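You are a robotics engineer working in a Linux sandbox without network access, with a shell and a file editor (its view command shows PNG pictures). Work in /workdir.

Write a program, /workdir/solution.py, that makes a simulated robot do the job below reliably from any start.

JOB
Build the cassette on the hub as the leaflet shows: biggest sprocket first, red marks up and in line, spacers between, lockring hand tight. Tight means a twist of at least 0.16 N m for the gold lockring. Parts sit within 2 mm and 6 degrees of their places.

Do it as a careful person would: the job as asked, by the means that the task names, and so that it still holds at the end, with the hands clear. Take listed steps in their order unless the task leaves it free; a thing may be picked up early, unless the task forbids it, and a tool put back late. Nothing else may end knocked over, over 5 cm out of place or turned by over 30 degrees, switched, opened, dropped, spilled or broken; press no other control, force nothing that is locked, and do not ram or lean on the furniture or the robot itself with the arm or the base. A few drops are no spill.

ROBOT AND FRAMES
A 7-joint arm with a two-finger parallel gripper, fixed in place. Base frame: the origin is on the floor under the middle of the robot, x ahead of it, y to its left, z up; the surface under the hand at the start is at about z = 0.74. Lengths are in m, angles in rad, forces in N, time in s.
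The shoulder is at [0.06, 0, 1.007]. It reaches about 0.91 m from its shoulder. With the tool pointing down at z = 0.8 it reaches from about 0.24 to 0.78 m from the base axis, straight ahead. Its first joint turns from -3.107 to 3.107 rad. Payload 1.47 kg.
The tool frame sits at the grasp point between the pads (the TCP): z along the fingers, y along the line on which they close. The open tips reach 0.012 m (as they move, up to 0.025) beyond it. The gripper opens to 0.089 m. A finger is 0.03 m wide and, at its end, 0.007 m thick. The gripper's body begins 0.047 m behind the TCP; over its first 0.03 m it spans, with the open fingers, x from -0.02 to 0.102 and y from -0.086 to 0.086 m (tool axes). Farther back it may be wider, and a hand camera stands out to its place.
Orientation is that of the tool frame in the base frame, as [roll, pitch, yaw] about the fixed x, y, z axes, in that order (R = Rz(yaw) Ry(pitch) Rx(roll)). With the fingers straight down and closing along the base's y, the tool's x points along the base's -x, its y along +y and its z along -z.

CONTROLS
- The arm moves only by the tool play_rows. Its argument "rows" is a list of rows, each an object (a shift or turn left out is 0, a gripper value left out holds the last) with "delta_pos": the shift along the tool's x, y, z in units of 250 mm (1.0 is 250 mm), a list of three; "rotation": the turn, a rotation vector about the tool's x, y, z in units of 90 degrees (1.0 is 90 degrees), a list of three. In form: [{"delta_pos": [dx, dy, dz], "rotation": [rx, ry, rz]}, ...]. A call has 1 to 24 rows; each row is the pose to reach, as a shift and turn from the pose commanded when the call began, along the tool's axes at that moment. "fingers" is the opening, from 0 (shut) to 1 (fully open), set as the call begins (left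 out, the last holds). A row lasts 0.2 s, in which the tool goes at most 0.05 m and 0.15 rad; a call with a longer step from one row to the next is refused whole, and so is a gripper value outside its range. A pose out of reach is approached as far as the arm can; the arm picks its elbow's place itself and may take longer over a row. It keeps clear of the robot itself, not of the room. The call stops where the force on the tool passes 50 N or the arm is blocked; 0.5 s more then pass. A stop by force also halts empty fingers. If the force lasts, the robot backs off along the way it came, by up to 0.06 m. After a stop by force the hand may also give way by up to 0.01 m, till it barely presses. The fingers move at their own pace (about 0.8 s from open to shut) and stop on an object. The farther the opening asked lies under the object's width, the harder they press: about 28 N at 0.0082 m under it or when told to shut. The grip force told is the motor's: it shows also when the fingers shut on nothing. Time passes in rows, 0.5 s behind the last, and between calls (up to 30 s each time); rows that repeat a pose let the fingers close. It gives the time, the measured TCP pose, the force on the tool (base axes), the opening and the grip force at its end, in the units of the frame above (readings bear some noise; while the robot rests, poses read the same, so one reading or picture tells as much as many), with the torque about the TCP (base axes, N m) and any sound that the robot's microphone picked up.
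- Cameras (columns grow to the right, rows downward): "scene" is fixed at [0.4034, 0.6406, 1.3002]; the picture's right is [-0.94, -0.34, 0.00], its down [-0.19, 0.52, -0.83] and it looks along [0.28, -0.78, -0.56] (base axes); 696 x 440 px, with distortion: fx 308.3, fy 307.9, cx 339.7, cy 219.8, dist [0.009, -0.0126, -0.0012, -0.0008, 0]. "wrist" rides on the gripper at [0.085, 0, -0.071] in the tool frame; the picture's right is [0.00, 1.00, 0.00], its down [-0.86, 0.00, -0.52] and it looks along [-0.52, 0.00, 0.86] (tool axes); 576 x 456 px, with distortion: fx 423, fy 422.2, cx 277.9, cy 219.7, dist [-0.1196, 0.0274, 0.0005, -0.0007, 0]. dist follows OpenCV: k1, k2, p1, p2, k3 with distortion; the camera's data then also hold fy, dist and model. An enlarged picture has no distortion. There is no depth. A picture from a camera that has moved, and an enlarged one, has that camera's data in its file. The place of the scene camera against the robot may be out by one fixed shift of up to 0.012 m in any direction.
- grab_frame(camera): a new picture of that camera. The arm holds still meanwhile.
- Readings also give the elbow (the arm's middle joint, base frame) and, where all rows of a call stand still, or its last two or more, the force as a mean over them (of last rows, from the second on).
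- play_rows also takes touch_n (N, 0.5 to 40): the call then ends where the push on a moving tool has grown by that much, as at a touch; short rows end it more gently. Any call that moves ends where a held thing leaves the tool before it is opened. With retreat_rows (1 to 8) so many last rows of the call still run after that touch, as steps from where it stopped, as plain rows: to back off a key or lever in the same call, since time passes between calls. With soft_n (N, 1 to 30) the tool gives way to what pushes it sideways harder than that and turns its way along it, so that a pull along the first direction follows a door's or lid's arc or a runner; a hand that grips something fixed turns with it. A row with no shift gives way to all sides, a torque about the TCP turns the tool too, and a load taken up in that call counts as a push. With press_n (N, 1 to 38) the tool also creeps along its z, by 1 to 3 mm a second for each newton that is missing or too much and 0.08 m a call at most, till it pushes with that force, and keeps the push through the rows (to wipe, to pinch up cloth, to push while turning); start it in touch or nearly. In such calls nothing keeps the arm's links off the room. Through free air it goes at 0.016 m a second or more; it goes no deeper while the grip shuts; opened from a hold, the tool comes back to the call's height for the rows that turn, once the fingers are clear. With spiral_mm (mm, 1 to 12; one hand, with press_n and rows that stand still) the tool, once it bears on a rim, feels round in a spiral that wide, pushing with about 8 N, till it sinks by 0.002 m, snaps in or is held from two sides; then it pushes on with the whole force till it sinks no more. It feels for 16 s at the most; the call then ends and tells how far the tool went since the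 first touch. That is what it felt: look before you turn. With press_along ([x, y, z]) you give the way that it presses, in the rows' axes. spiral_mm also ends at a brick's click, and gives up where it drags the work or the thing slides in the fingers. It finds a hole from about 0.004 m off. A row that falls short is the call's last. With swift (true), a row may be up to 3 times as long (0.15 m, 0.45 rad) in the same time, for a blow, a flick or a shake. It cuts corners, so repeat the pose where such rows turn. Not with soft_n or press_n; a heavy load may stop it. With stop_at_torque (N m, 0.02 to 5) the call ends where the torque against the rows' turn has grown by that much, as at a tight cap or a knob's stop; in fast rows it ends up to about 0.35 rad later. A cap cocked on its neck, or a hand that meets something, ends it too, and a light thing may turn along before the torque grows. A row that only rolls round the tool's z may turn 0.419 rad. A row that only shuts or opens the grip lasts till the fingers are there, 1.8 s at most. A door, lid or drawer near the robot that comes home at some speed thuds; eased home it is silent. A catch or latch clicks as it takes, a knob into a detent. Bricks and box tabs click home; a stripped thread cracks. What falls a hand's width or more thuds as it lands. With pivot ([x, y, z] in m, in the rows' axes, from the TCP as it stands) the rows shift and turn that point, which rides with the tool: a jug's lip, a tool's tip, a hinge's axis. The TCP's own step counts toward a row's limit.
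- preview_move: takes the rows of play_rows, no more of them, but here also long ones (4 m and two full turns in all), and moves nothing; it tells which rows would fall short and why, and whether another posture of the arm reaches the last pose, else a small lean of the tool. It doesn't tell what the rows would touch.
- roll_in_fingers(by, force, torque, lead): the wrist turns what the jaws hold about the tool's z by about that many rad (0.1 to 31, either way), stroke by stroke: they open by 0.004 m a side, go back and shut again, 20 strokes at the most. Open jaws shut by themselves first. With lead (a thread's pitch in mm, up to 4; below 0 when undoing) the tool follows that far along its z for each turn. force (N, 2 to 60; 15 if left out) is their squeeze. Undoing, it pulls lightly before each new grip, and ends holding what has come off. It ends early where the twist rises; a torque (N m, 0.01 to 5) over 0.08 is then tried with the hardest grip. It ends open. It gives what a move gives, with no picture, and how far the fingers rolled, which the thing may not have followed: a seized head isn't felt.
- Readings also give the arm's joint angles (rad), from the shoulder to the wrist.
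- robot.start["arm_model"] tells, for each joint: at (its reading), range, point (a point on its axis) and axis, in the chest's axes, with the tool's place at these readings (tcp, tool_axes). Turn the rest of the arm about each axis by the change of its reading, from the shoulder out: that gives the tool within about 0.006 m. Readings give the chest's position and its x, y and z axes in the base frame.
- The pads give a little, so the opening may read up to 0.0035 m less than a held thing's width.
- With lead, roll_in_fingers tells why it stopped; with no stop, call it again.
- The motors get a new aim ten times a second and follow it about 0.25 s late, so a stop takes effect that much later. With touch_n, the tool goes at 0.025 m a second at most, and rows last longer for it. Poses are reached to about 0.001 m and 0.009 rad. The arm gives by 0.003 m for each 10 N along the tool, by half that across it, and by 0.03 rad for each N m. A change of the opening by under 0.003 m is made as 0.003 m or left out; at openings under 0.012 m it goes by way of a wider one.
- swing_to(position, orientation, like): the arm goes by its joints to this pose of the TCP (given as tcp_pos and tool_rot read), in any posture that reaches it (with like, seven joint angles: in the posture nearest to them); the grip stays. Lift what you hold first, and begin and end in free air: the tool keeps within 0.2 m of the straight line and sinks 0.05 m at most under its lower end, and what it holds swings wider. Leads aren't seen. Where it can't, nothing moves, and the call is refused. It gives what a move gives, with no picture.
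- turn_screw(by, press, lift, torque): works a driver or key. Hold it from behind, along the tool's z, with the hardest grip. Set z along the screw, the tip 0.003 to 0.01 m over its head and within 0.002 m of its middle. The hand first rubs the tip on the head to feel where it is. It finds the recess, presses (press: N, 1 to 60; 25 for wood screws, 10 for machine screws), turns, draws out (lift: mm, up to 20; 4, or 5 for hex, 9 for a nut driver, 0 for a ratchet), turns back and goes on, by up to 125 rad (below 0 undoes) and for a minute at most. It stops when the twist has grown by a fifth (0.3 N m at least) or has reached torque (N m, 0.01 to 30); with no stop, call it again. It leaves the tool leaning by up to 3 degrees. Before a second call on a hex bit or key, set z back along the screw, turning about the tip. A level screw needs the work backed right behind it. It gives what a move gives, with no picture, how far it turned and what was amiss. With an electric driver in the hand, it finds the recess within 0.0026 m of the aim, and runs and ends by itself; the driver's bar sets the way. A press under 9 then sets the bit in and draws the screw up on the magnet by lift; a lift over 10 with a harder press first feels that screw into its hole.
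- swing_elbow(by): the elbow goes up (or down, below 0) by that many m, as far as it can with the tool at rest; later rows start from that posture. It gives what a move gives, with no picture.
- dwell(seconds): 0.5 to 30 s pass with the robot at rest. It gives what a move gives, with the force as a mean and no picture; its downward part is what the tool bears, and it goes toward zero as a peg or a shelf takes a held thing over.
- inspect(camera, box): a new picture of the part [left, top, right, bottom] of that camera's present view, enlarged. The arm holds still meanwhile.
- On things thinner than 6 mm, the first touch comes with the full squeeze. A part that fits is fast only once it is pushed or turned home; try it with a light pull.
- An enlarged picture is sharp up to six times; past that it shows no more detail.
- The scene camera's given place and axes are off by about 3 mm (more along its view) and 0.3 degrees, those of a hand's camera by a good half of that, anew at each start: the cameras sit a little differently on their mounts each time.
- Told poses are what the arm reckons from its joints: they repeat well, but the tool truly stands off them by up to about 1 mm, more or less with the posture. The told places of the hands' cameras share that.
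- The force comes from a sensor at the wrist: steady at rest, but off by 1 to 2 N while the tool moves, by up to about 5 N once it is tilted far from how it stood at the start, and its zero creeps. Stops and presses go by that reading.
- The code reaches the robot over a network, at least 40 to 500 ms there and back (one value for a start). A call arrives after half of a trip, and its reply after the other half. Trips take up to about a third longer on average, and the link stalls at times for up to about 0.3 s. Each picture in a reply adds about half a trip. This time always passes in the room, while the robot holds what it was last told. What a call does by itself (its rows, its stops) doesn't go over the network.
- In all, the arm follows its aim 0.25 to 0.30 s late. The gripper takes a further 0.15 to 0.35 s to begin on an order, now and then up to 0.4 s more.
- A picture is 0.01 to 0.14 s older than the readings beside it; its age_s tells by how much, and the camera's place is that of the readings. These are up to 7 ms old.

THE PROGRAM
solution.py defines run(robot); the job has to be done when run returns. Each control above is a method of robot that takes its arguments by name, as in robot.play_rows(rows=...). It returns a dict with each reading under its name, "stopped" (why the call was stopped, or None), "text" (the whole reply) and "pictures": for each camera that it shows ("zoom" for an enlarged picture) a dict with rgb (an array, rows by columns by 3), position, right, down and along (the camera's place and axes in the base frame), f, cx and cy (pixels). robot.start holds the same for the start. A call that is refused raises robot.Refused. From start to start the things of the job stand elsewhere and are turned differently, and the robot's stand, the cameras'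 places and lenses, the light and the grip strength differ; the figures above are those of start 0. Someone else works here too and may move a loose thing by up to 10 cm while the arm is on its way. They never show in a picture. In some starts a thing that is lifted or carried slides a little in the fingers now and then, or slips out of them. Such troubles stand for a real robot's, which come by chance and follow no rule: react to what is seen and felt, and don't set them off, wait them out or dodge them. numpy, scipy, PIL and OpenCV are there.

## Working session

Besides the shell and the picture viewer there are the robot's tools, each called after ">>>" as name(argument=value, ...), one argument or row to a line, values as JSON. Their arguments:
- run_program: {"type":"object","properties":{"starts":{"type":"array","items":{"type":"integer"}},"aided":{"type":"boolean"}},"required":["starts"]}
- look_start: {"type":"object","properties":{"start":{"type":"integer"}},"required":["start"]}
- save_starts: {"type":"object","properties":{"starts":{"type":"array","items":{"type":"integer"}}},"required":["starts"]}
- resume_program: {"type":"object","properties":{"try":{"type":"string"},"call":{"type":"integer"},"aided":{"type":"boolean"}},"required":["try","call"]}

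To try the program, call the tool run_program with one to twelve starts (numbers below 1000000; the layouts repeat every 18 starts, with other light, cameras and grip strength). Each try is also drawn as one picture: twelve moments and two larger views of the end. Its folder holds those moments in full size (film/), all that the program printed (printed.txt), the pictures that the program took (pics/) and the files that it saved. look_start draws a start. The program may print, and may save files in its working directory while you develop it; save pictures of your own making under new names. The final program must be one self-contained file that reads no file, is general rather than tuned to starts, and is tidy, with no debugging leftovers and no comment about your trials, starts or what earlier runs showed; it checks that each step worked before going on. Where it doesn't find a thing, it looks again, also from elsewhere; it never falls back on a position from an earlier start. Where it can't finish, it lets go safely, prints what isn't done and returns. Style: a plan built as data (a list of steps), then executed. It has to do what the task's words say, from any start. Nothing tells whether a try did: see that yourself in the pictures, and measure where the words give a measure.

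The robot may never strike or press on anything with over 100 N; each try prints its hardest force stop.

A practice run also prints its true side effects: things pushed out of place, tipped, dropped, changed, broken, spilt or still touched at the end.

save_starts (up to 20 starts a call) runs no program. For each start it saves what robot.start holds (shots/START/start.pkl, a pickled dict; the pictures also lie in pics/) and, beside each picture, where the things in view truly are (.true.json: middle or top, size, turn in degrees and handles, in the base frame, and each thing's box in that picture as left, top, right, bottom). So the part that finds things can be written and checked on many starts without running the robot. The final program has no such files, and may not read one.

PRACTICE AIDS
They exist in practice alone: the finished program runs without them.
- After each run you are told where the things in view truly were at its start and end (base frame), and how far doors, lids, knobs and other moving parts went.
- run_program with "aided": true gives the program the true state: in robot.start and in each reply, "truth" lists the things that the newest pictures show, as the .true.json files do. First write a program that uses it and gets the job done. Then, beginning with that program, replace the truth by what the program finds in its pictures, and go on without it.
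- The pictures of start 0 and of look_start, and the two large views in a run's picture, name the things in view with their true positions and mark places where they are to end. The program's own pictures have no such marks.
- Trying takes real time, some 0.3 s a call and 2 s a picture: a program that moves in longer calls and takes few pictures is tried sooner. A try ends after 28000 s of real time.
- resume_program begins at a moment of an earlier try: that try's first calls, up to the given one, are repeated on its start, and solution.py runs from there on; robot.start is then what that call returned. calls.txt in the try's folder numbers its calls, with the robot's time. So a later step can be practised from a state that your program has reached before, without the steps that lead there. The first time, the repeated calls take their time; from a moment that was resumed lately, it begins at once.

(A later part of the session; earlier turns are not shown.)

View /workdir/my/m.png

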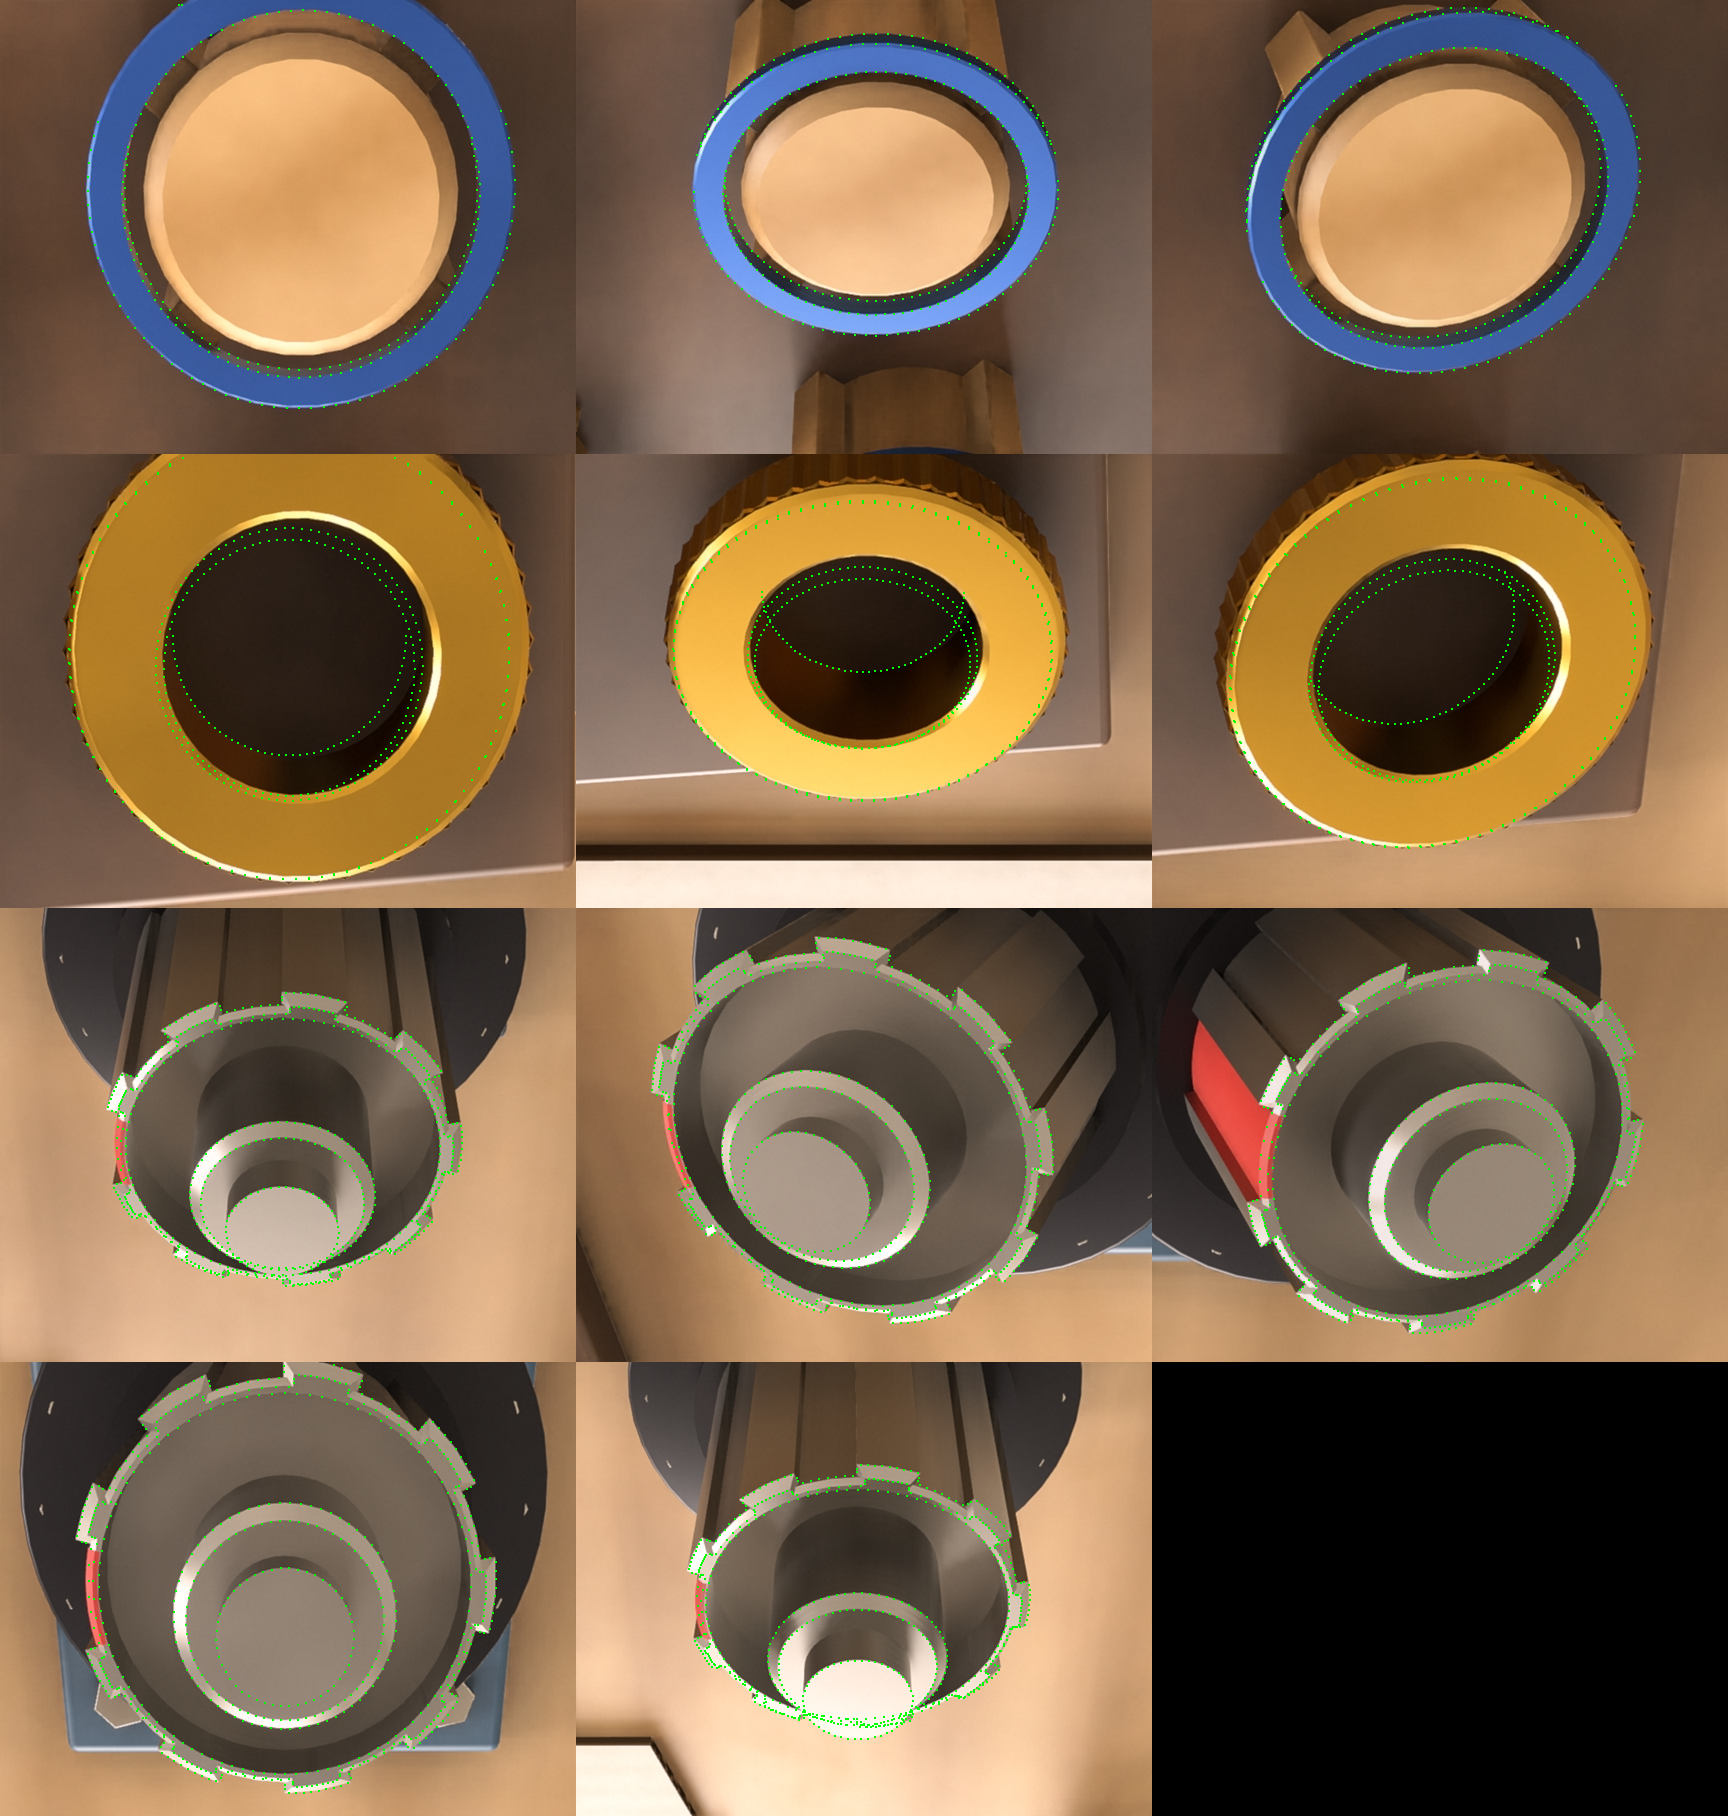

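```bash
cd /workdir; ls; ls my runs; cat my/lib.py; cat my/core.py
```

```text
my
pics
runs
shots
solution.py
start0
my:
bundle.py
camX.npy
core.py
dev.py
e1.py
e2.py
e3.py
e4.py
g1.py
g2.py
g3.py
g4.py
g5.py
g6.py
g7.py
g8.py
geo.py
leaf.png
lib.py
m.png
m2.png
mont.py
scene0.png
scene1.png
wrist0.png
wrist1.png

runs:
002_start1
003_start0
004_start0
005_start0
006_start0
import numpy as np, cv2, time, pickle
from scipy.spatial.transform import Rotation as Rot

def rot_of(rpy): return Rot.from_euler('xyz', rpy).as_matrix()
def down(yaw, pitch=0.0):
    # yaw: heading of the camera's forward direction; pitch>0 tilts the fingers forward
    return Rot.from_euler('z', yaw).as_matrix() @ Rot.from_euler('y', -pitch).as_matrix() @ np.diag([-1.,1.,-1.])

class Arm:
    def __init__(s, robot):
        s.r=robot; s.take(robot.start)
    def take(s,l):
        s.last=l; s.p=np.array(l['tcp_pos'],float); s.R=rot_of(l['tool_rot']); return l
    def rows(s, poses):
        return [dict(delta_pos=list(map(float,s.R.T@(p-s.p)/0.25)), rotation=list(map(float,Rot.from_matrix(s.R.T@R).as_rotvec()/(np.pi/2)))) for p,R in poses]
    def go(s,p,R=None,step=0.045,astep=0.14,hold=0,**kw):
        p=np.array(p,float); R=s.R if R is None else R
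        while True:
            rv=Rot.from_matrix(s.R.T@R).as_rotvec()
            n=max(1,int(np.ceil(max(np.linalg.norm(p-s.p)/step,np.linalg.norm(rv)/astep))))
            poses=[(s.p+(p-s.p)*(i/n), s.R@Rot.from_rotvec(rv*i/n).as_matrix()) for i in range(1,n+1)]+[(p,R)]*hold
            s.take(s.r.play_rows(rows=s.rows(poses[:24]),**kw))
            ex=s.extra()
            if ex: print('   note:',ex)
            if s.last['stopped'] or len(poses)<=24: return s.last
    def shift(s,d,n=1,hold=0,turn=0,**kw):
        poses=[(s.p+np.array(d)*(i/n),Rot.from_euler('z',turn*i/n).as_matrix()@s.R) for i in range(1,n+1)]
        s.take(s.r.play_rows(rows=s.rows(poses+[poses[-1]]*hold),**kw))
        ex=s.extra()
        if ex: print('   note:',ex)
        return s.last
    def extra(s):
        known=('clock','tcp_pos','tool_rot','force:','torque','gripper_width','grasp_force','joint angles','elbow','joints allow','chest')
        return [x for x in s.last['text'].split('\n') if not x.startswith(known)]
    def swing(s,p,h):
        az=np.arctan2(p[1],p[0]-0.06); q7=(az-h)%(2*np.pi)-np.pi
        s.take(s.r.swing_to(position=list(map(float,p)),orientation=list(map(float,Rot.from_matrix(down(h)).as_euler('xyz'))),like=[float(az),0.1,0,1.8,0,1.2,float(q7)]))
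    def grip(s,w,n=1):
        s.take(s.r.play_rows(rows=[dict(delta_pos=[0,0,0])]*n,fingers=float(w)))
    def show(s,tag=''):
        l=s.last
        print(tag,'t',l['clock'],'p',l['tcp_pos'],'rot',l['tool_rot'],'F',l['force'],'T',l['torque'],'w',l['gripper_width'],'g',l['grasp_force'],'q',l['joint angles'],l['stopped'])
def save(name,pic):
    cv2.imwrite(name+'.png',pic['rgb'][:,:,::-1]); pickle.dump(dict(pic),open(name+'.pkl','wb'))

def cam_axes(p): return np.array([p['right'],p['down'],p['along']],float)
def cam_K(p): return np.array([[p['f'],0,p['cx']],[0,p.get('fy',p['f']),p['cy']],[0,0,1.]])
def project(p,X):
    X=np.atleast_2d(np.asarray(X,float)); c=(X-p['position'])@cam_axes(p).T
    x,y=c[:,0]/c[:,2],c[:,1]/c[:,2]
    if p.get('dist') is not None:
        k1,k2,p1,p2,k3=p['dist']; r2=x*x+y*y; g=1+k1*r2+k2*r2*r2+k3*r2**3
        x,y=x*g+2*p1*x*y+p2*(r2+2*x*x), y*g+p1*(r2+2*y*y)+2*p2*x*y
    return np.c_[p['f']*x+p['cx'],p.get('fy',p['f'])*y+p['cy']]
def rays(p,uv):
    uv=np.atleast_2d(np.asarray(uv,float))
    d=np.zeros(5) if p.get('dist') is None else np.asarray(p['dist'],float)
    n=cv2.undistortPointsIter(uv[:,None,:],cam_K(p),d,None,None,(3,50,1e-9))[:,0]
    v=np.c_[n,np.ones(len(n))]@cam_axes(p); return v/np.linalg.norm(v,axis=1)[:,None]
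def on_plane(p,uv,z):
    v=rays(p,uv); return p['position']+v*((z-p['position'][2])/v[:,2])[:,None]
def tri(obs):
    A=np.zeros((3,3)); b=np.zeros(3)
    for p,uv in obs:
        v=rays(p,uv)[0]; M=np.eye(3)-np.outer(v,v); A+=M; b+=M@p['position']
    return np.linalg.solve(A,b)
def load(n): return pickle.load(open(n+'.pkl','rb'))
CAM_T=np.array([0.085,0,-0.071])
def aim(target,yaw,elev,dist):
    # tool pose whose wrist camera looks at target from dist; elev is the angle of the view under the horizon
    pitch=np.radians(58.9)-elev
    R=down(yaw,pitch); along=R@np.array([-0.517,0,0.856])
    return np.asarray(target)-along*dist-R@CAM_T,R
def zoom(robot,pic,X,k):
    u,v=project(pic,X)[0]; w,h=576/k/2,456/k/2
    u=np.clip(u,w,576-w); v=np.clip(v,h,456-h)
    return robot.inspect(camera='wrist',box=[int(round(u-w)),int(round(v-h)),int(round(u+w)),int(round(v+h))])['pictures']['zoom']
import cv2
import numpy as np
from scipy.spatial.transform import Rotation

MM = 0.001
UP = np.array([0.0, 0.0, 1.0])

# The hand camera's nominal mount, in the tool frame (rows: right, down, along).
CAMERA_PLACE = np.array([0.0849, 0.0002, -0.0707])
CAMERA_AXES = np.array([[0.0, 1.0, 0.0], [-0.856, 0.0, -0.517], [-0.517, 0.0, 0.856]])

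CHAIN_PITCH = 12.7 * MM
SPROCKET_THICKNESS = 1.8 * MM
SPACER_THICKNESS = 2.6 * MM
SPACER_RADII = (17.55 * MM, 20.75 * MM)
LOCKRING_RADII = (10.0 * MM, 17.6 * MM)


def wrap(angle):
    return (angle + np.pi) % (2 * np.pi) - np.pi


def unit(v):
    return v / np.maximum(np.linalg.norm(v, axis=-1, keepdims=True), 1e-12)


def turn_z(angle):
    return Rotation.from_euler("z", angle).as_matrix()


class Pose:
    """A rigid placement: position p and axes R."""

    def __init__(self, p=(0.0, 0.0, 0.0), R=None):
        self.p = np.array(p, float)
        self.R = np.eye(3) if R is None else np.array(R, float)

    def __matmul__(self, other):
        return Pose(self.p + self.R @ other.p, self.R @ other.R)

    def inverse(self):
        return Pose(-self.R.T @ self.p, self.R.T)

    def apply(self, points):
        return points @ self.R.T + self.p

    def nudged(self, step):
        """Shifted by step[:3] and turned about its own origin by the rotation vector step[3:]."""
        return Pose(self.p + step[:3], Rotation.from_rotvec(step[3:]).as_matrix() @ self.R)

    def offset_from(self, other):
        return np.r_[self.p - other.p, Rotation.from_matrix(self.R @ other.R.T).as_rotvec()]

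    @property
    def yaw(self):
        return np.arctan2(self.R[1, 0], self.R[0, 0])

    @property
    def tilt(self):
        return np.arccos(np.clip(self.R[2, 2], -1.0, 1.0))


NOMINAL_MOUNT = Pose(CAMERA_PLACE, unit(CAMERA_AXES).T)


class View:
    """A hand-camera picture, placed in the base frame through the calibrated mount."""

    def __init__(self, picture, mount):
        self.rgb = picture["rgb"]
        axes = np.array([picture["right"], picture["down"], picture["along"]], float).T
        told = Pose(picture["position"], Rotation.from_matrix(axes).as_matrix())
        self.tool = told @ NOMINAL_MOUNT.inverse()
        self.camera = self.tool @ mount
        self.focal = np.array([picture["f"], picture.get("fy", picture["f"])], float)
        self.centre = np.array([picture["cx"], picture["cy"]], float)
        self.dist = np.array(picture.get("dist", np.zeros(5)), float)
        self.size = np.array(self.rgb.shape[1::-1])
        self._smooth = {}

    def project(self, points):
        local = (points - self.camera.p) @ self.camera.R
        xy = local[..., :2] / np.maximum(local[..., 2:], 1e-3)
        if self.dist.any():
            k1, k2, p1, p2, k3 = self.dist
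            x, y = xy[..., 0], xy[..., 1]
            r2 = np.minimum(x * x + y * y, 1.5)
            gain = 1 + r2 * (k1 + r2 * (k2 + r2 * k3))
            xy = np.stack([x * gain + 2 * p1 * x * y + p2 * (r2 + 2 * x * x),
                           y * gain + 2 * p2 * x * y + p1 * (r2 + 2 * y * y)], axis=-1)
        return xy * self.focal + self.centre

    def contains(self, pixels, margin=2):
        return ((pixels >= margin) & (pixels <= self.size - 1 - margin)).all(axis=-1)

    def pixels_per_metre(self, point):
        return self.focal[0] / max((point - self.camera.p) @ self.camera.R[:, 2], 0.02)

    def smooth(self, sigma):
        """The picture blurred, on a scale that evens out contrast between dark and bright."""
        sigma = round(sigma, 1)
        if sigma not in self._smooth:
            self._smooth[sigma] = cv2.GaussianBlur(
                np.sqrt(self.rgb.astype(np.float32) + 20) * 20, (0, 0), sigma)
        return self._smooth[sigma]


def sample(image, pixels):
    """Bilinear values of an image at an array of (column, row) places of shape (m, n, 2)."""
    pixels = pixels.astype(np.float32)
    return cv2.remap(image, pixels[..., 0], pixels[..., 1], cv2.INTER_LINEAR,
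                     borderMode=cv2.BORDER_REPLICATE)


class Outline:
    """Edge samples of a thing in its own frame.

    `faces` is, for an edge that shows from one side only, the direction of that side, else zero.
    """

    def __init__(self, points, tangents, faces=None):
        self.points, self.tangents = points, tangents
        self.faces = np.zeros_like(points) if faces is None else faces

    def __add__(self, other):
        return Outline(np.vstack([self.points, other.points]), np.vstack([self.tangents, other.tangents]),
                       np.vstack([self.faces, other.faces]))

    def seen_from(self, side):
        """The same edges, showing only to eyes on their right (side 1) or left (side -1)."""
        return Outline(self.points, self.tangents, side * np.cross(self.tangents, UP))

    def lowered(self, depth):
        return Outline(self.points - depth * UP, self.tangents, self.faces)

    def in_view(self, view, pose):
        """Base-frame points of the edges that the view can show, their pixels and edge normals."""
        points = pose.apply(self.points)
        pixels = view.project(points)
        along = unit(view.project(points + 1e-5 * self.tangents @ pose.R.T) - pixels)
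        facing = ((self.faces @ pose.R.T) * unit(view.camera.p - points)).sum(axis=1)
        keep = view.contains(pixels) & ((facing > 0.05) | ~self.faces.any(axis=1))
        return self.points[keep], pixels[keep], np.c_[along[:, 1], -along[:, 0]][keep]


def path_outline(corners, spacing):
    """Evenly spaced samples along a polyline."""
    corners = np.asarray(corners, float)
    steps = np.diff(corners, axis=0)
    ends = np.cumsum(np.linalg.norm(steps, axis=1))
    count = max(int(round(ends[-1] / spacing)), 1)
    at = (np.arange(count) + 0.5) * ends[-1] / count
    index = np.searchsorted(ends, at)
    tangents = unit(steps[index])
    return Outline(corners[index + 1] - tangents * (ends[index] - at)[:, None], tangents)


def polar_outline(angles, radii, z, spacing):
    return path_outline(np.c_[radii * np.cos(angles), radii * np.sin(angles), np.full(len(angles), z)], spacing)


def circle_outline(radius, z=0.0, spacing=0.8 * MM):
    return polar_outline(np.linspace(0, 2 * np.pi, 181), radius, z, spacing)


def spline_outline(inner, outer, half_width, marked_half_width, z=0.0):
    """Nine splines: at the inner radius around every 40 degrees, widest at the red mark."""
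    degrees = np.arange(0.0, 360.1, 0.2)
    off_middle = abs((degrees + 20) % 40 - 20)
    limit = np.where(abs(wrap(np.radians(degrees))) < np.radians(20), marked_half_width, half_width)
    return polar_outline(np.radians(degrees), np.where(off_middle < limit, inner, outer), z, 0.55 * MM)


def pitch_radius(teeth):
    return CHAIN_PITCH / 2 / np.sin(np.pi / teeth)


def sprocket_outline(teeth):
    """Origin in the middle of the top face, x toward the red mark, which lies under a tooth."""
    angles = np.linspace(0, 2 * np.pi, 100 * teeth + 1)
    phase = abs((angles * teeth / (2 * np.pi) + 0.5) % 1 - 0.5)
    height = np.interp(phase, [0, 0.062, 0.11, 0.158, 0.2, 0.24, 0.3, 0.39, 0.5],
                       [2.0, 2.0, 1.1, 0.0, -1.3, -2.1, -2.92, -3.6, -3.85]) * MM
    rim = polar_outline(angles, pitch_radius(teeth) + height, 0.0, 1.0 * MM)
    bore = spline_outline(16.4 * MM, 17.55 * MM, 7.6, 12.6)
    return rim + bore


def spacer_outline():
    inner, outer = (circle_outline(r) for r in SPACER_RADII)
    return inner + outer


def finger_outline():
    """Straight silhouette edges of the fully open fingers, in the tool frame."""
    lines = [((-11, 44.4, 11.0), (12, 44.4, 11.0)), ((-14.5, 44.4, 7), (-14.5, 44.4, -16)),
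             ((16, 47.5, 9.3), (16, 50.5, 9.3)), ((16, 51.1, 8), (16, 51.1, -2)),
             ((16, 51.9, -7), (16, 51.9, -18))]
    pieces = [path_outline(np.array(line) * [1, side, 1] * MM, 0.7 * MM) for line in lines for side in (-1, 1)]
    return sum(pieces[1:], pieces[0])


def nearest_edges(view, pixels, normals, reach):
    """For each pixel, the signed distance along its normal to the best edge, and that edge's strength."""
    step = max(0.5, reach / 12)
    offsets = np.arange(-np.ceil(reach / step) - 2, np.ceil(reach / step) + 3) * step
    profile = sample(view.smooth(max(0.8, reach / 5)), pixels[:, None] + offsets[:, None] * normals[:, None])
    slope = np.linalg.norm(profile[:, 2:] - profile[:, :-2], axis=2) / (2 * step) * max(1.0, reach / 4)
    before, middle, after = slope[:, :-2], slope[:, 1:-1], slope[:, 2:]
    offsets = offsets[2:-2]
    merit = np.sqrt(middle) * np.exp(-(offsets / reach) ** 2) * ((middle >= before) & (middle >= after))
    at = np.arange(len(pixels)), merit.argmax(axis=1)
    bend = np.minimum(before[at] - 2 * middle[at] + after[at], -1e-6)
    distance = offsets[at[1]] + step * np.clip((before[at] - after[at]) / (2 * bend), -0.5, 0.5)
    return distance, np.where(merit[at] > 0, middle[at], 0.0)


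def fit_outline(views, outline, start, leeway, reaches=(1.0, 0.7, 0.5, 0.35, 0.25, 0.25), prior=None):
    """Pull a pose onto the pictures' edges; returns it with the share of its outline that matches.

    leeway is the expected spread about the prior (three shifts, three turns); reaches are in mm.
    """
    pose, prior, share = start, prior or start, 0.0
    stiffness = np.diag(1 / np.asarray(leeway, float) ** 2)
    for reach in reaches:
        matches = []
        for view in views:
            points, pixels, normals = outline.in_view(view, pose)
            if len(points) < 20:
                return pose, 0.0
            scale = view.pixels_per_metre(pose.p)
            window = max(reach * MM * scale, 1.5)
            distance, strength = nearest_edges(view, pixels, normals, window)
            matches.append((view, points, pixels + distance[:, None] * normals, normals,
                            np.clip((strength - 1.5) / 2.5, 0, 1), window, scale))
        for _ in range(4):
            hessian, gradient, shares = stiffness.copy(), stiffness @ prior.offset_from(pose), []
            for view, points, edges, normals, trust, window, scale in matches:
                world = pose.apply(points)
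                pixels = view.project(world)
                error = ((edges - pixels) * normals).sum(axis=1)
                by_shift = np.stack([((view.project(world + 1e-5 * axis) - pixels) * normals).sum(axis=1) / 1e-5
                                     for axis in np.eye(3)], axis=1)
                jacobian = np.c_[by_shift, np.cross(world - pose.p, by_shift)]
                weight = trust / (1 + (error / (0.3 * window)) ** 2) ** 2 / window ** 2
                hessian += jacobian.T @ (jacobian * weight[:, None])
                gradient += jacobian.T @ (error * weight)
                shares.append(np.mean(trust * (abs(error) < max(0.13 * MM * scale, 0.7))))
            pose, share = pose.nudged(np.linalg.solve(hessian, gradient)), float(np.mean(shares))
    return pose, share


def calibrate_mount(picture):
    """The camera's true mount, from where the fully open fingers show; and how well they match."""
    view = View(picture, NOMINAL_MOUNT)
    view.camera = NOMINAL_MOUNT
    fingers, share = fit_outline([view], finger_outline(), Pose(), [3 * MM] * 3 + [0.003] * 3,
                                 reaches=(4, 3, 2, 1.2, 0.8, 0.5, 0.4, 0.4))
    return fingers.inverse() @ NOMINAL_MOUNT, share
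```

```bash
cd /workdir; cat my/dev.py; cat my/bundle.py; cat my/e4.py; ls runs/005_start0 runs/004_start0; cat shots/0/pics/*wrist.true.json | head -80
```

```text
import sys, json, pickle, glob, os
sys.path.insert(0,'/workdir/my')
import numpy as np, cv2
np.set_printoptions(suppress=True,precision=2,linewidth=170)
def loadpic(path):
    d=json.load(open(path+'.json')); d['rgb']=np.ascontiguousarray(cv2.imread(path+'.png')[:,:,::-1]); return d
def draw(view,items,scale=1):
    im=view.rgb[:,:,::-1].copy()
    if scale!=1: im=cv2.resize(im,None,fx=scale,fy=scale,interpolation=cv2.INTER_CUBIC)
    for o,pose in items:
        for u,v in o.in_view(view,pose)[1]:
            x,y=int(round((u+.5)*scale-.5)),int(round((v+.5)*scale-.5)); im[y:y+2,x:x+2]=(0,255,0)
    return im
def grid(ims,cols,name='/workdir/my/m.png',labels=None):
    H=max(i.shape[0] for i in ims); W=max(i.shape[1] for i in ims); rows=(len(ims)+cols-1)//cols
    M=np.zeros((rows*H,cols*W,3),np.uint8)
    for k,im in enumerate(ims):
        im=im.copy()
        if labels: cv2.putText(im,str(labels[k]),(5,16),0,0.5,(0,255,255),1)
        M[k//cols*H:k//cols*H+im.shape[0],k%cols*W:k%cols*W+im.shape[1]]=im
    cv2.imwrite(name,M)
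TEETH={'twenty-one':21,'nineteen':19,'seventeen':17,'sixteen':16,'fifteen':15,'fourteen':14,'thirteen':13,'twelve':12,'eleven':11}
from dev import *
from core import *
from scipy.optimize import least_squares
def bundle(groups, build, g0, reaches=(0.6,0.45,0.35,0.25,0.2,0.2), tie=None, gsig=None):
    """groups: list of (view, key, pose). build(g,key)->points,tangents[,faces] with a fixed count. Own shift per view (tied by tie mm), own yaw."""
    g=np.array(g0,float); n=len(g); X=np.zeros((len(groups),6)); keys=sorted({id(p) for _,_,p in groups})
    for reach in reaches:
        E=[]
        for (v,k,P),x in zip(groups,X):
            o=build(g,k); Q=P.nudged(x*MM); pts=Q.apply(o.points); px=v.project(pts); t=unit(v.project(pts+1e-5*o.tangents@Q.R.T)-px); nr=np.c_[t[:,1],-t[:,0]]
            facing=((o.faces@Q.R.T)*unit(v.camera.p-pts)).sum(1); keep=v.contains(px)&((facing>0.05)|~o.faces.any(1))
            s=v.pixels_per_metre(Q.p); d,st=nearest_edges(v,px,nr,max(1.5,reach*MM*s))
            E.append((px+d[:,None]*nr,nr,keep&(st>3),s))
        def res(z):
            g=z[:n]; X=z[n:].reshape(-1,6); r=[]; cache={}
            for (v,k,P),x,(e,nr,ok,s) in zip(groups,X,E):
                if k not in cache: cache[k]=build(g,k).points
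                r.append((((v.project(P.nudged(x*MM).apply(cache[k]))-e)*nr).sum(1)/s/MM)[ok])
            return np.concatenate(r)
        def full(z):
            r=res(z); c=reach/4; r=np.sign(r)*c*np.sqrt(np.log1p((r/c)**2))/0.1
            X=z[n:].reshape(-1,6); pr=[X[:,3:5].ravel()/3,X[:,5]/100,X[:,:3].ravel()/20]
            if tie:
                for kk in keys:
                    m=np.array([id(p)==kk for _,_,p in groups]); pr.append((X[m,:3]-X[m,:3].mean(0)).ravel()/tie)
            if gsig is not None: pr.append((z[:n]-g0)/gsig)
            return np.concatenate([r]+pr)
        z=least_squares(full,np.r_[g,X.ravel()],max_nfev=12,diff_step=None).x; g=z[:n]; X=z[n:].reshape(-1,6)
    r=res(z)
    return g,[P.nudged(x*MM) for (_,_,P),x in zip(groups,X)],np.median(abs(r))
def curve(a,r,z,side=0):
    a=np.asarray(a,float); r=np.broadcast_to(r,a.shape)*MM
    P=np.c_[r*np.cos(a),r*np.sin(a),np.broadcast_to(z,a.shape)*MM]; return P
def ring(r,z,n=100,side=0):
    a=np.linspace(0,2*np.pi,n,endpoint=False); o=Outline(curve(a,r,z),np.c_[-np.sin(a),np.cos(a),0*a]); return o.seen_from(side) if side else o
def splines(ri,ro,hw,hm,z):
    P=[];T=[]
    for k in range(9):
        w=hm if k==0 else hw; w2=hm if k==8 else hw
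        for a,r in ((np.radians(40*k+np.linspace(-w+1.2,w-1.2,7)),ri),(np.radians(40*k+np.linspace(w+1.2,40-w2-1.2,9)),ro)):
            P.append(curve(a,r,z)); T.append(np.c_[-np.sin(a),np.cos(a),0*a])
        for a,s in ((40*k+w,1),(40*k+40-w2,-1)):
            a=np.radians([a,a]); P.append(curve(a,ri+(ro-ri)*np.array([.35,.65]),z)); T.append(s*np.c_[np.cos(a),np.sin(a),0*a])
    return Outline(np.vstack(P),np.vstack(T))
def run(robot):
    a=Arm(robot)
    h=-np.pi/2
    a.swing([0.50,-0.25,0.95],h)
    R=down(h)
    def line(tag,p0): print(tag,a.last['clock'],np.round((a.p-p0)*1000,1),np.round(Rot.from_matrix(a.R@R.T).as_rotvec()*1000,0),a.last['joint angles'])
    p0=a.p.copy(); line('start',p0)
    for d in ([0.05,0,0],[0,-0.05,0],[0,0,-0.03],[-0.02,0.02,0],[0.02,-0.02,0]):
        a.shift(d,n=2); p0=p0+d; line(f'move {d}',p0)
        for k in range(4):
            a.take(robot.dwell(seconds=0.5)); line('   dwell',p0)
    for ax in range(3):
        p0=a.p.copy(); c=0
        for sgn,n in ((1,10),(-1,14),(1,4)):
            for k in range(n):
                d=np.zeros(3); d[ax]=0.0003*sgn; c+=0.3*sgn
                a.shift(d); line(f'ax{ax} cmd {c:.1f}',p0)
    c=0
    for sgn,n in ((1,10),(-1,14)):
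        for k in range(n):
            c+=2*sgn; a.shift([0,0,0],turn=0.002*sgn); line(f'yaw cmd {c}',p0)
runs/004_start0:
calls.txt
film
film.png
hub25.pkl
hub25.png
hub25z.pkl
hub25z.png
hub45.pkl
hub45.png
hub45z.pkl
hub45z.png
hub60.pkl
hub60.png
hub60z.pkl
hub60z.png
hubtop.pkl
hubtop.png
hubtopz.pkl
hubtopz.png
leaf.pkl
leaf.png
leaf0.pkl
leaf0.png
leaf1.pkl
leaf1.png
leaf2.pkl
leaf2.png
leaf3.pkl
leaf3.png
lock35.pkl
lock35.png
lock35z.pkl
lock35z.png
lock89.pkl
lock89.png
lock89z.pkl
lock89z.png
pics
printed.txt
s11.pkl
s11.png
s11s.pkl
s11s.png
s11sz.pkl
s11sz.png
s11z.pkl
s11z.png
s21.pkl
s21.png
s21z.pkl
s21z.png
solution.py
sp.pkl
sp.png
sp35.pkl
sp35.png
sp35z.pkl
sp35z.png
spz.pkl
spz.png

runs/005_start0:
calls.txt
film
film.png
fing0.pkl
fing0.png
fing100.pkl
fing100.png
fing35.pkl
fing35.png
fing45.pkl
fing45.png
fing50.pkl
fing50.png
fing60.pkl
fing60.png
fing70.pkl
fing70.png
fing80.pkl
fing80.png
fing90.pkl
fing90.png
hub0.pkl
hub0.png
hub0z.pkl
hub0z.png
hub1.pkl
hub1.png
hub1z.pkl
hub1z.png
hub2.pkl
hub2.png
hub2z.pkl
hub2z.png
hub3.pkl
hub3.png
hub3z.pkl
hub3z.png
hub4.pkl
hub4.png
hub4z.pkl
hub4z.png
hub5.pkl
hub5.png
hub5z.pkl
hub5z.png
lock0.pkl
lock0.png
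lock0z.pkl
lock0z.png
lock1.pkl
lock1.png
lock1z.pkl
lock1z.png
lock2.pkl
lock2.png
lock2z.pkl
lock2z.png
pics
printed.txt
s110.pkl
s110.png
s110z.pkl
s110z.png
s111.pkl
s111.png
s111z.pkl
s111z.png
s112.pkl
s112.png
s112z.pkl
s112z.png
s150.pkl
s150.png
s150z.pkl
s150z.png
s151.pkl
s151.png
s151z.pkl
s151z.png
s152.pkl
s152.png
s152z.pkl
s152z.png
s210.pkl
s210.png
s210z.pkl
s210z.png
s211.pkl
s211.png
s211z.pkl
s211z.png
s212.pkl
s212.png
s212z.pkl
s212z.png
solution.py
sp0.pkl
sp0.png
sp0z.pkl
sp0z.png
sp1.pkl
sp1.png
sp1z.pkl
sp1z.png
sp2.pkl
sp2.png
sp2z.pkl
sp2z.png
{"time_s": 0.0, "things": [{"name": "twenty-one tooth sprocket", "centre": [0.326, 0.022, 0.777], "size": [0.087, 0.087, 0.002], "yaw": -108.0, "tilt": 0, "foot_top_z": [0.776, 0.778], "box": [313, -13, 410, 87]}, {"name": "blue spacer", "centre": [0.298, -0.326, 0.771], "size": [0.041, 0.041, 0.003], "yaw": -85.0, "tilt": 0, "foot_top_z": [0.77, 0.773], "box": [-25, -9, 21, 41]}, {"name": "nineteen tooth sprocket", "centre": [0.32, -0.092, 0.777], "size": [0.079, 0.079, 0.002], "yaw": -105.0, "tilt": 0, "foot_top_z": [0.776, 0.778], "box": [195, -16, 283, 75]}, {"name": "blue spacer", "centre": [0.304, -0.389, 0.771], "size": [0.041, 0.041, 0.003], "yaw": -85.0, "tilt": 0, "foot_top_z": [0.77, 0.773]}, {"name": "seventeen tooth sprocket", "centre": [0.316, -0.194, 0.777], "size": [0.071, 0.071, 0.002], "yaw": -69.0, "tilt": 0, "foot_top_z": [0.776, 0.778], "box": [90, -14, 170, 70]}, {"name": "blue spacer", "centre": [0.31, -0.453, 0.771], "size": [0.041, 0.041, 0.003], "yaw": -85.0, "tilt": 0, "foot_top_z": [0.77, 0.773]}, {"name": "sixteen tooth sprocket", "centre": [0.438, 0.022, 0.777], "size": [0.067, 0.067, 0.002], "yaw": -120.0, "tilt": 0, "foot_top_z": [0.776, 0.778], "box": [319, 118, 385, 180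]}, {"name": "blue spacer", "centre": [0.362, -0.32, 0.771], "size": [0.041, 0.041, 0.003], "yaw": -85.0, "tilt": 0, "foot_top_z": [0.77, 0.773], "box": [0, 60, 42, 103]}, {"name": "fifteen tooth sprocket", "centre": [0.426, -0.078, 0.777], "size": [0.063, 0.063, 0.002], "yaw": -84.0, "tilt": 0, "foot_top_z": [0.776, 0.778], "box": [226, 109, 288, 168]}, {"name": "blue spacer", "centre": [0.368, -0.383, 0.771], "size": [0.041, 0.041, 0.003], "yaw": -85.0, "tilt": 0, "foot_top_z": [0.77, 0.773], "box": [-31, 72, -13, 110]}, {"name": "fourteen tooth sprocket", "centre": [0.418, -0.18, 0.777], "size": [0.059, 0.059, 0.002], "yaw": -75.0, "tilt": 0, "foot_top_z": [0.776, 0.778], "box": [129, 104, 188, 160]}, {"name": "blue spacer", "centre": [0.374, -0.447, 0.771], "size": [0.041, 0.041, 0.003], "yaw": -85.0, "tilt": 0, "foot_top_z": [0.77, 0.773]}, {"name": "thirteen tooth sprocket", "centre": [0.532, 0.012, 0.777], "size": [0.055, 0.055, 0.002], "yaw": -113.0, "tilt": 0, "foot_top_z": [0.776, 0.778], "box": [312, 203, 360, 245]}, {"name": "blue spacer", "centre": [0.426, -0.314, 0.771], "size": [0.041, 0.041, 0.003], "yaw": -85.0, "tilt": 0, "foot_top_z": [0.77, 0.773], "box": [22, 121, 61, 158]}, {"name": "twelve tooth sprocket", "centre": [0.522, -0.084, 0.777], "size": [0.051, 0.051, 0.002], "yaw": -122.0, "tilt": 0, "foot_top_z": [0.776, 0.778], "box": [231, 198, 277, 238]}, {"name": "blue spacer", "centre": [0.432, -0.377, 0.771], "size": [0.041, 0.041, 0.003], "yaw": -85.0, "tilt": 0, "foot_top_z": [0.77, 0.773], "box": [-29, 127, 9, 165]}]}
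```

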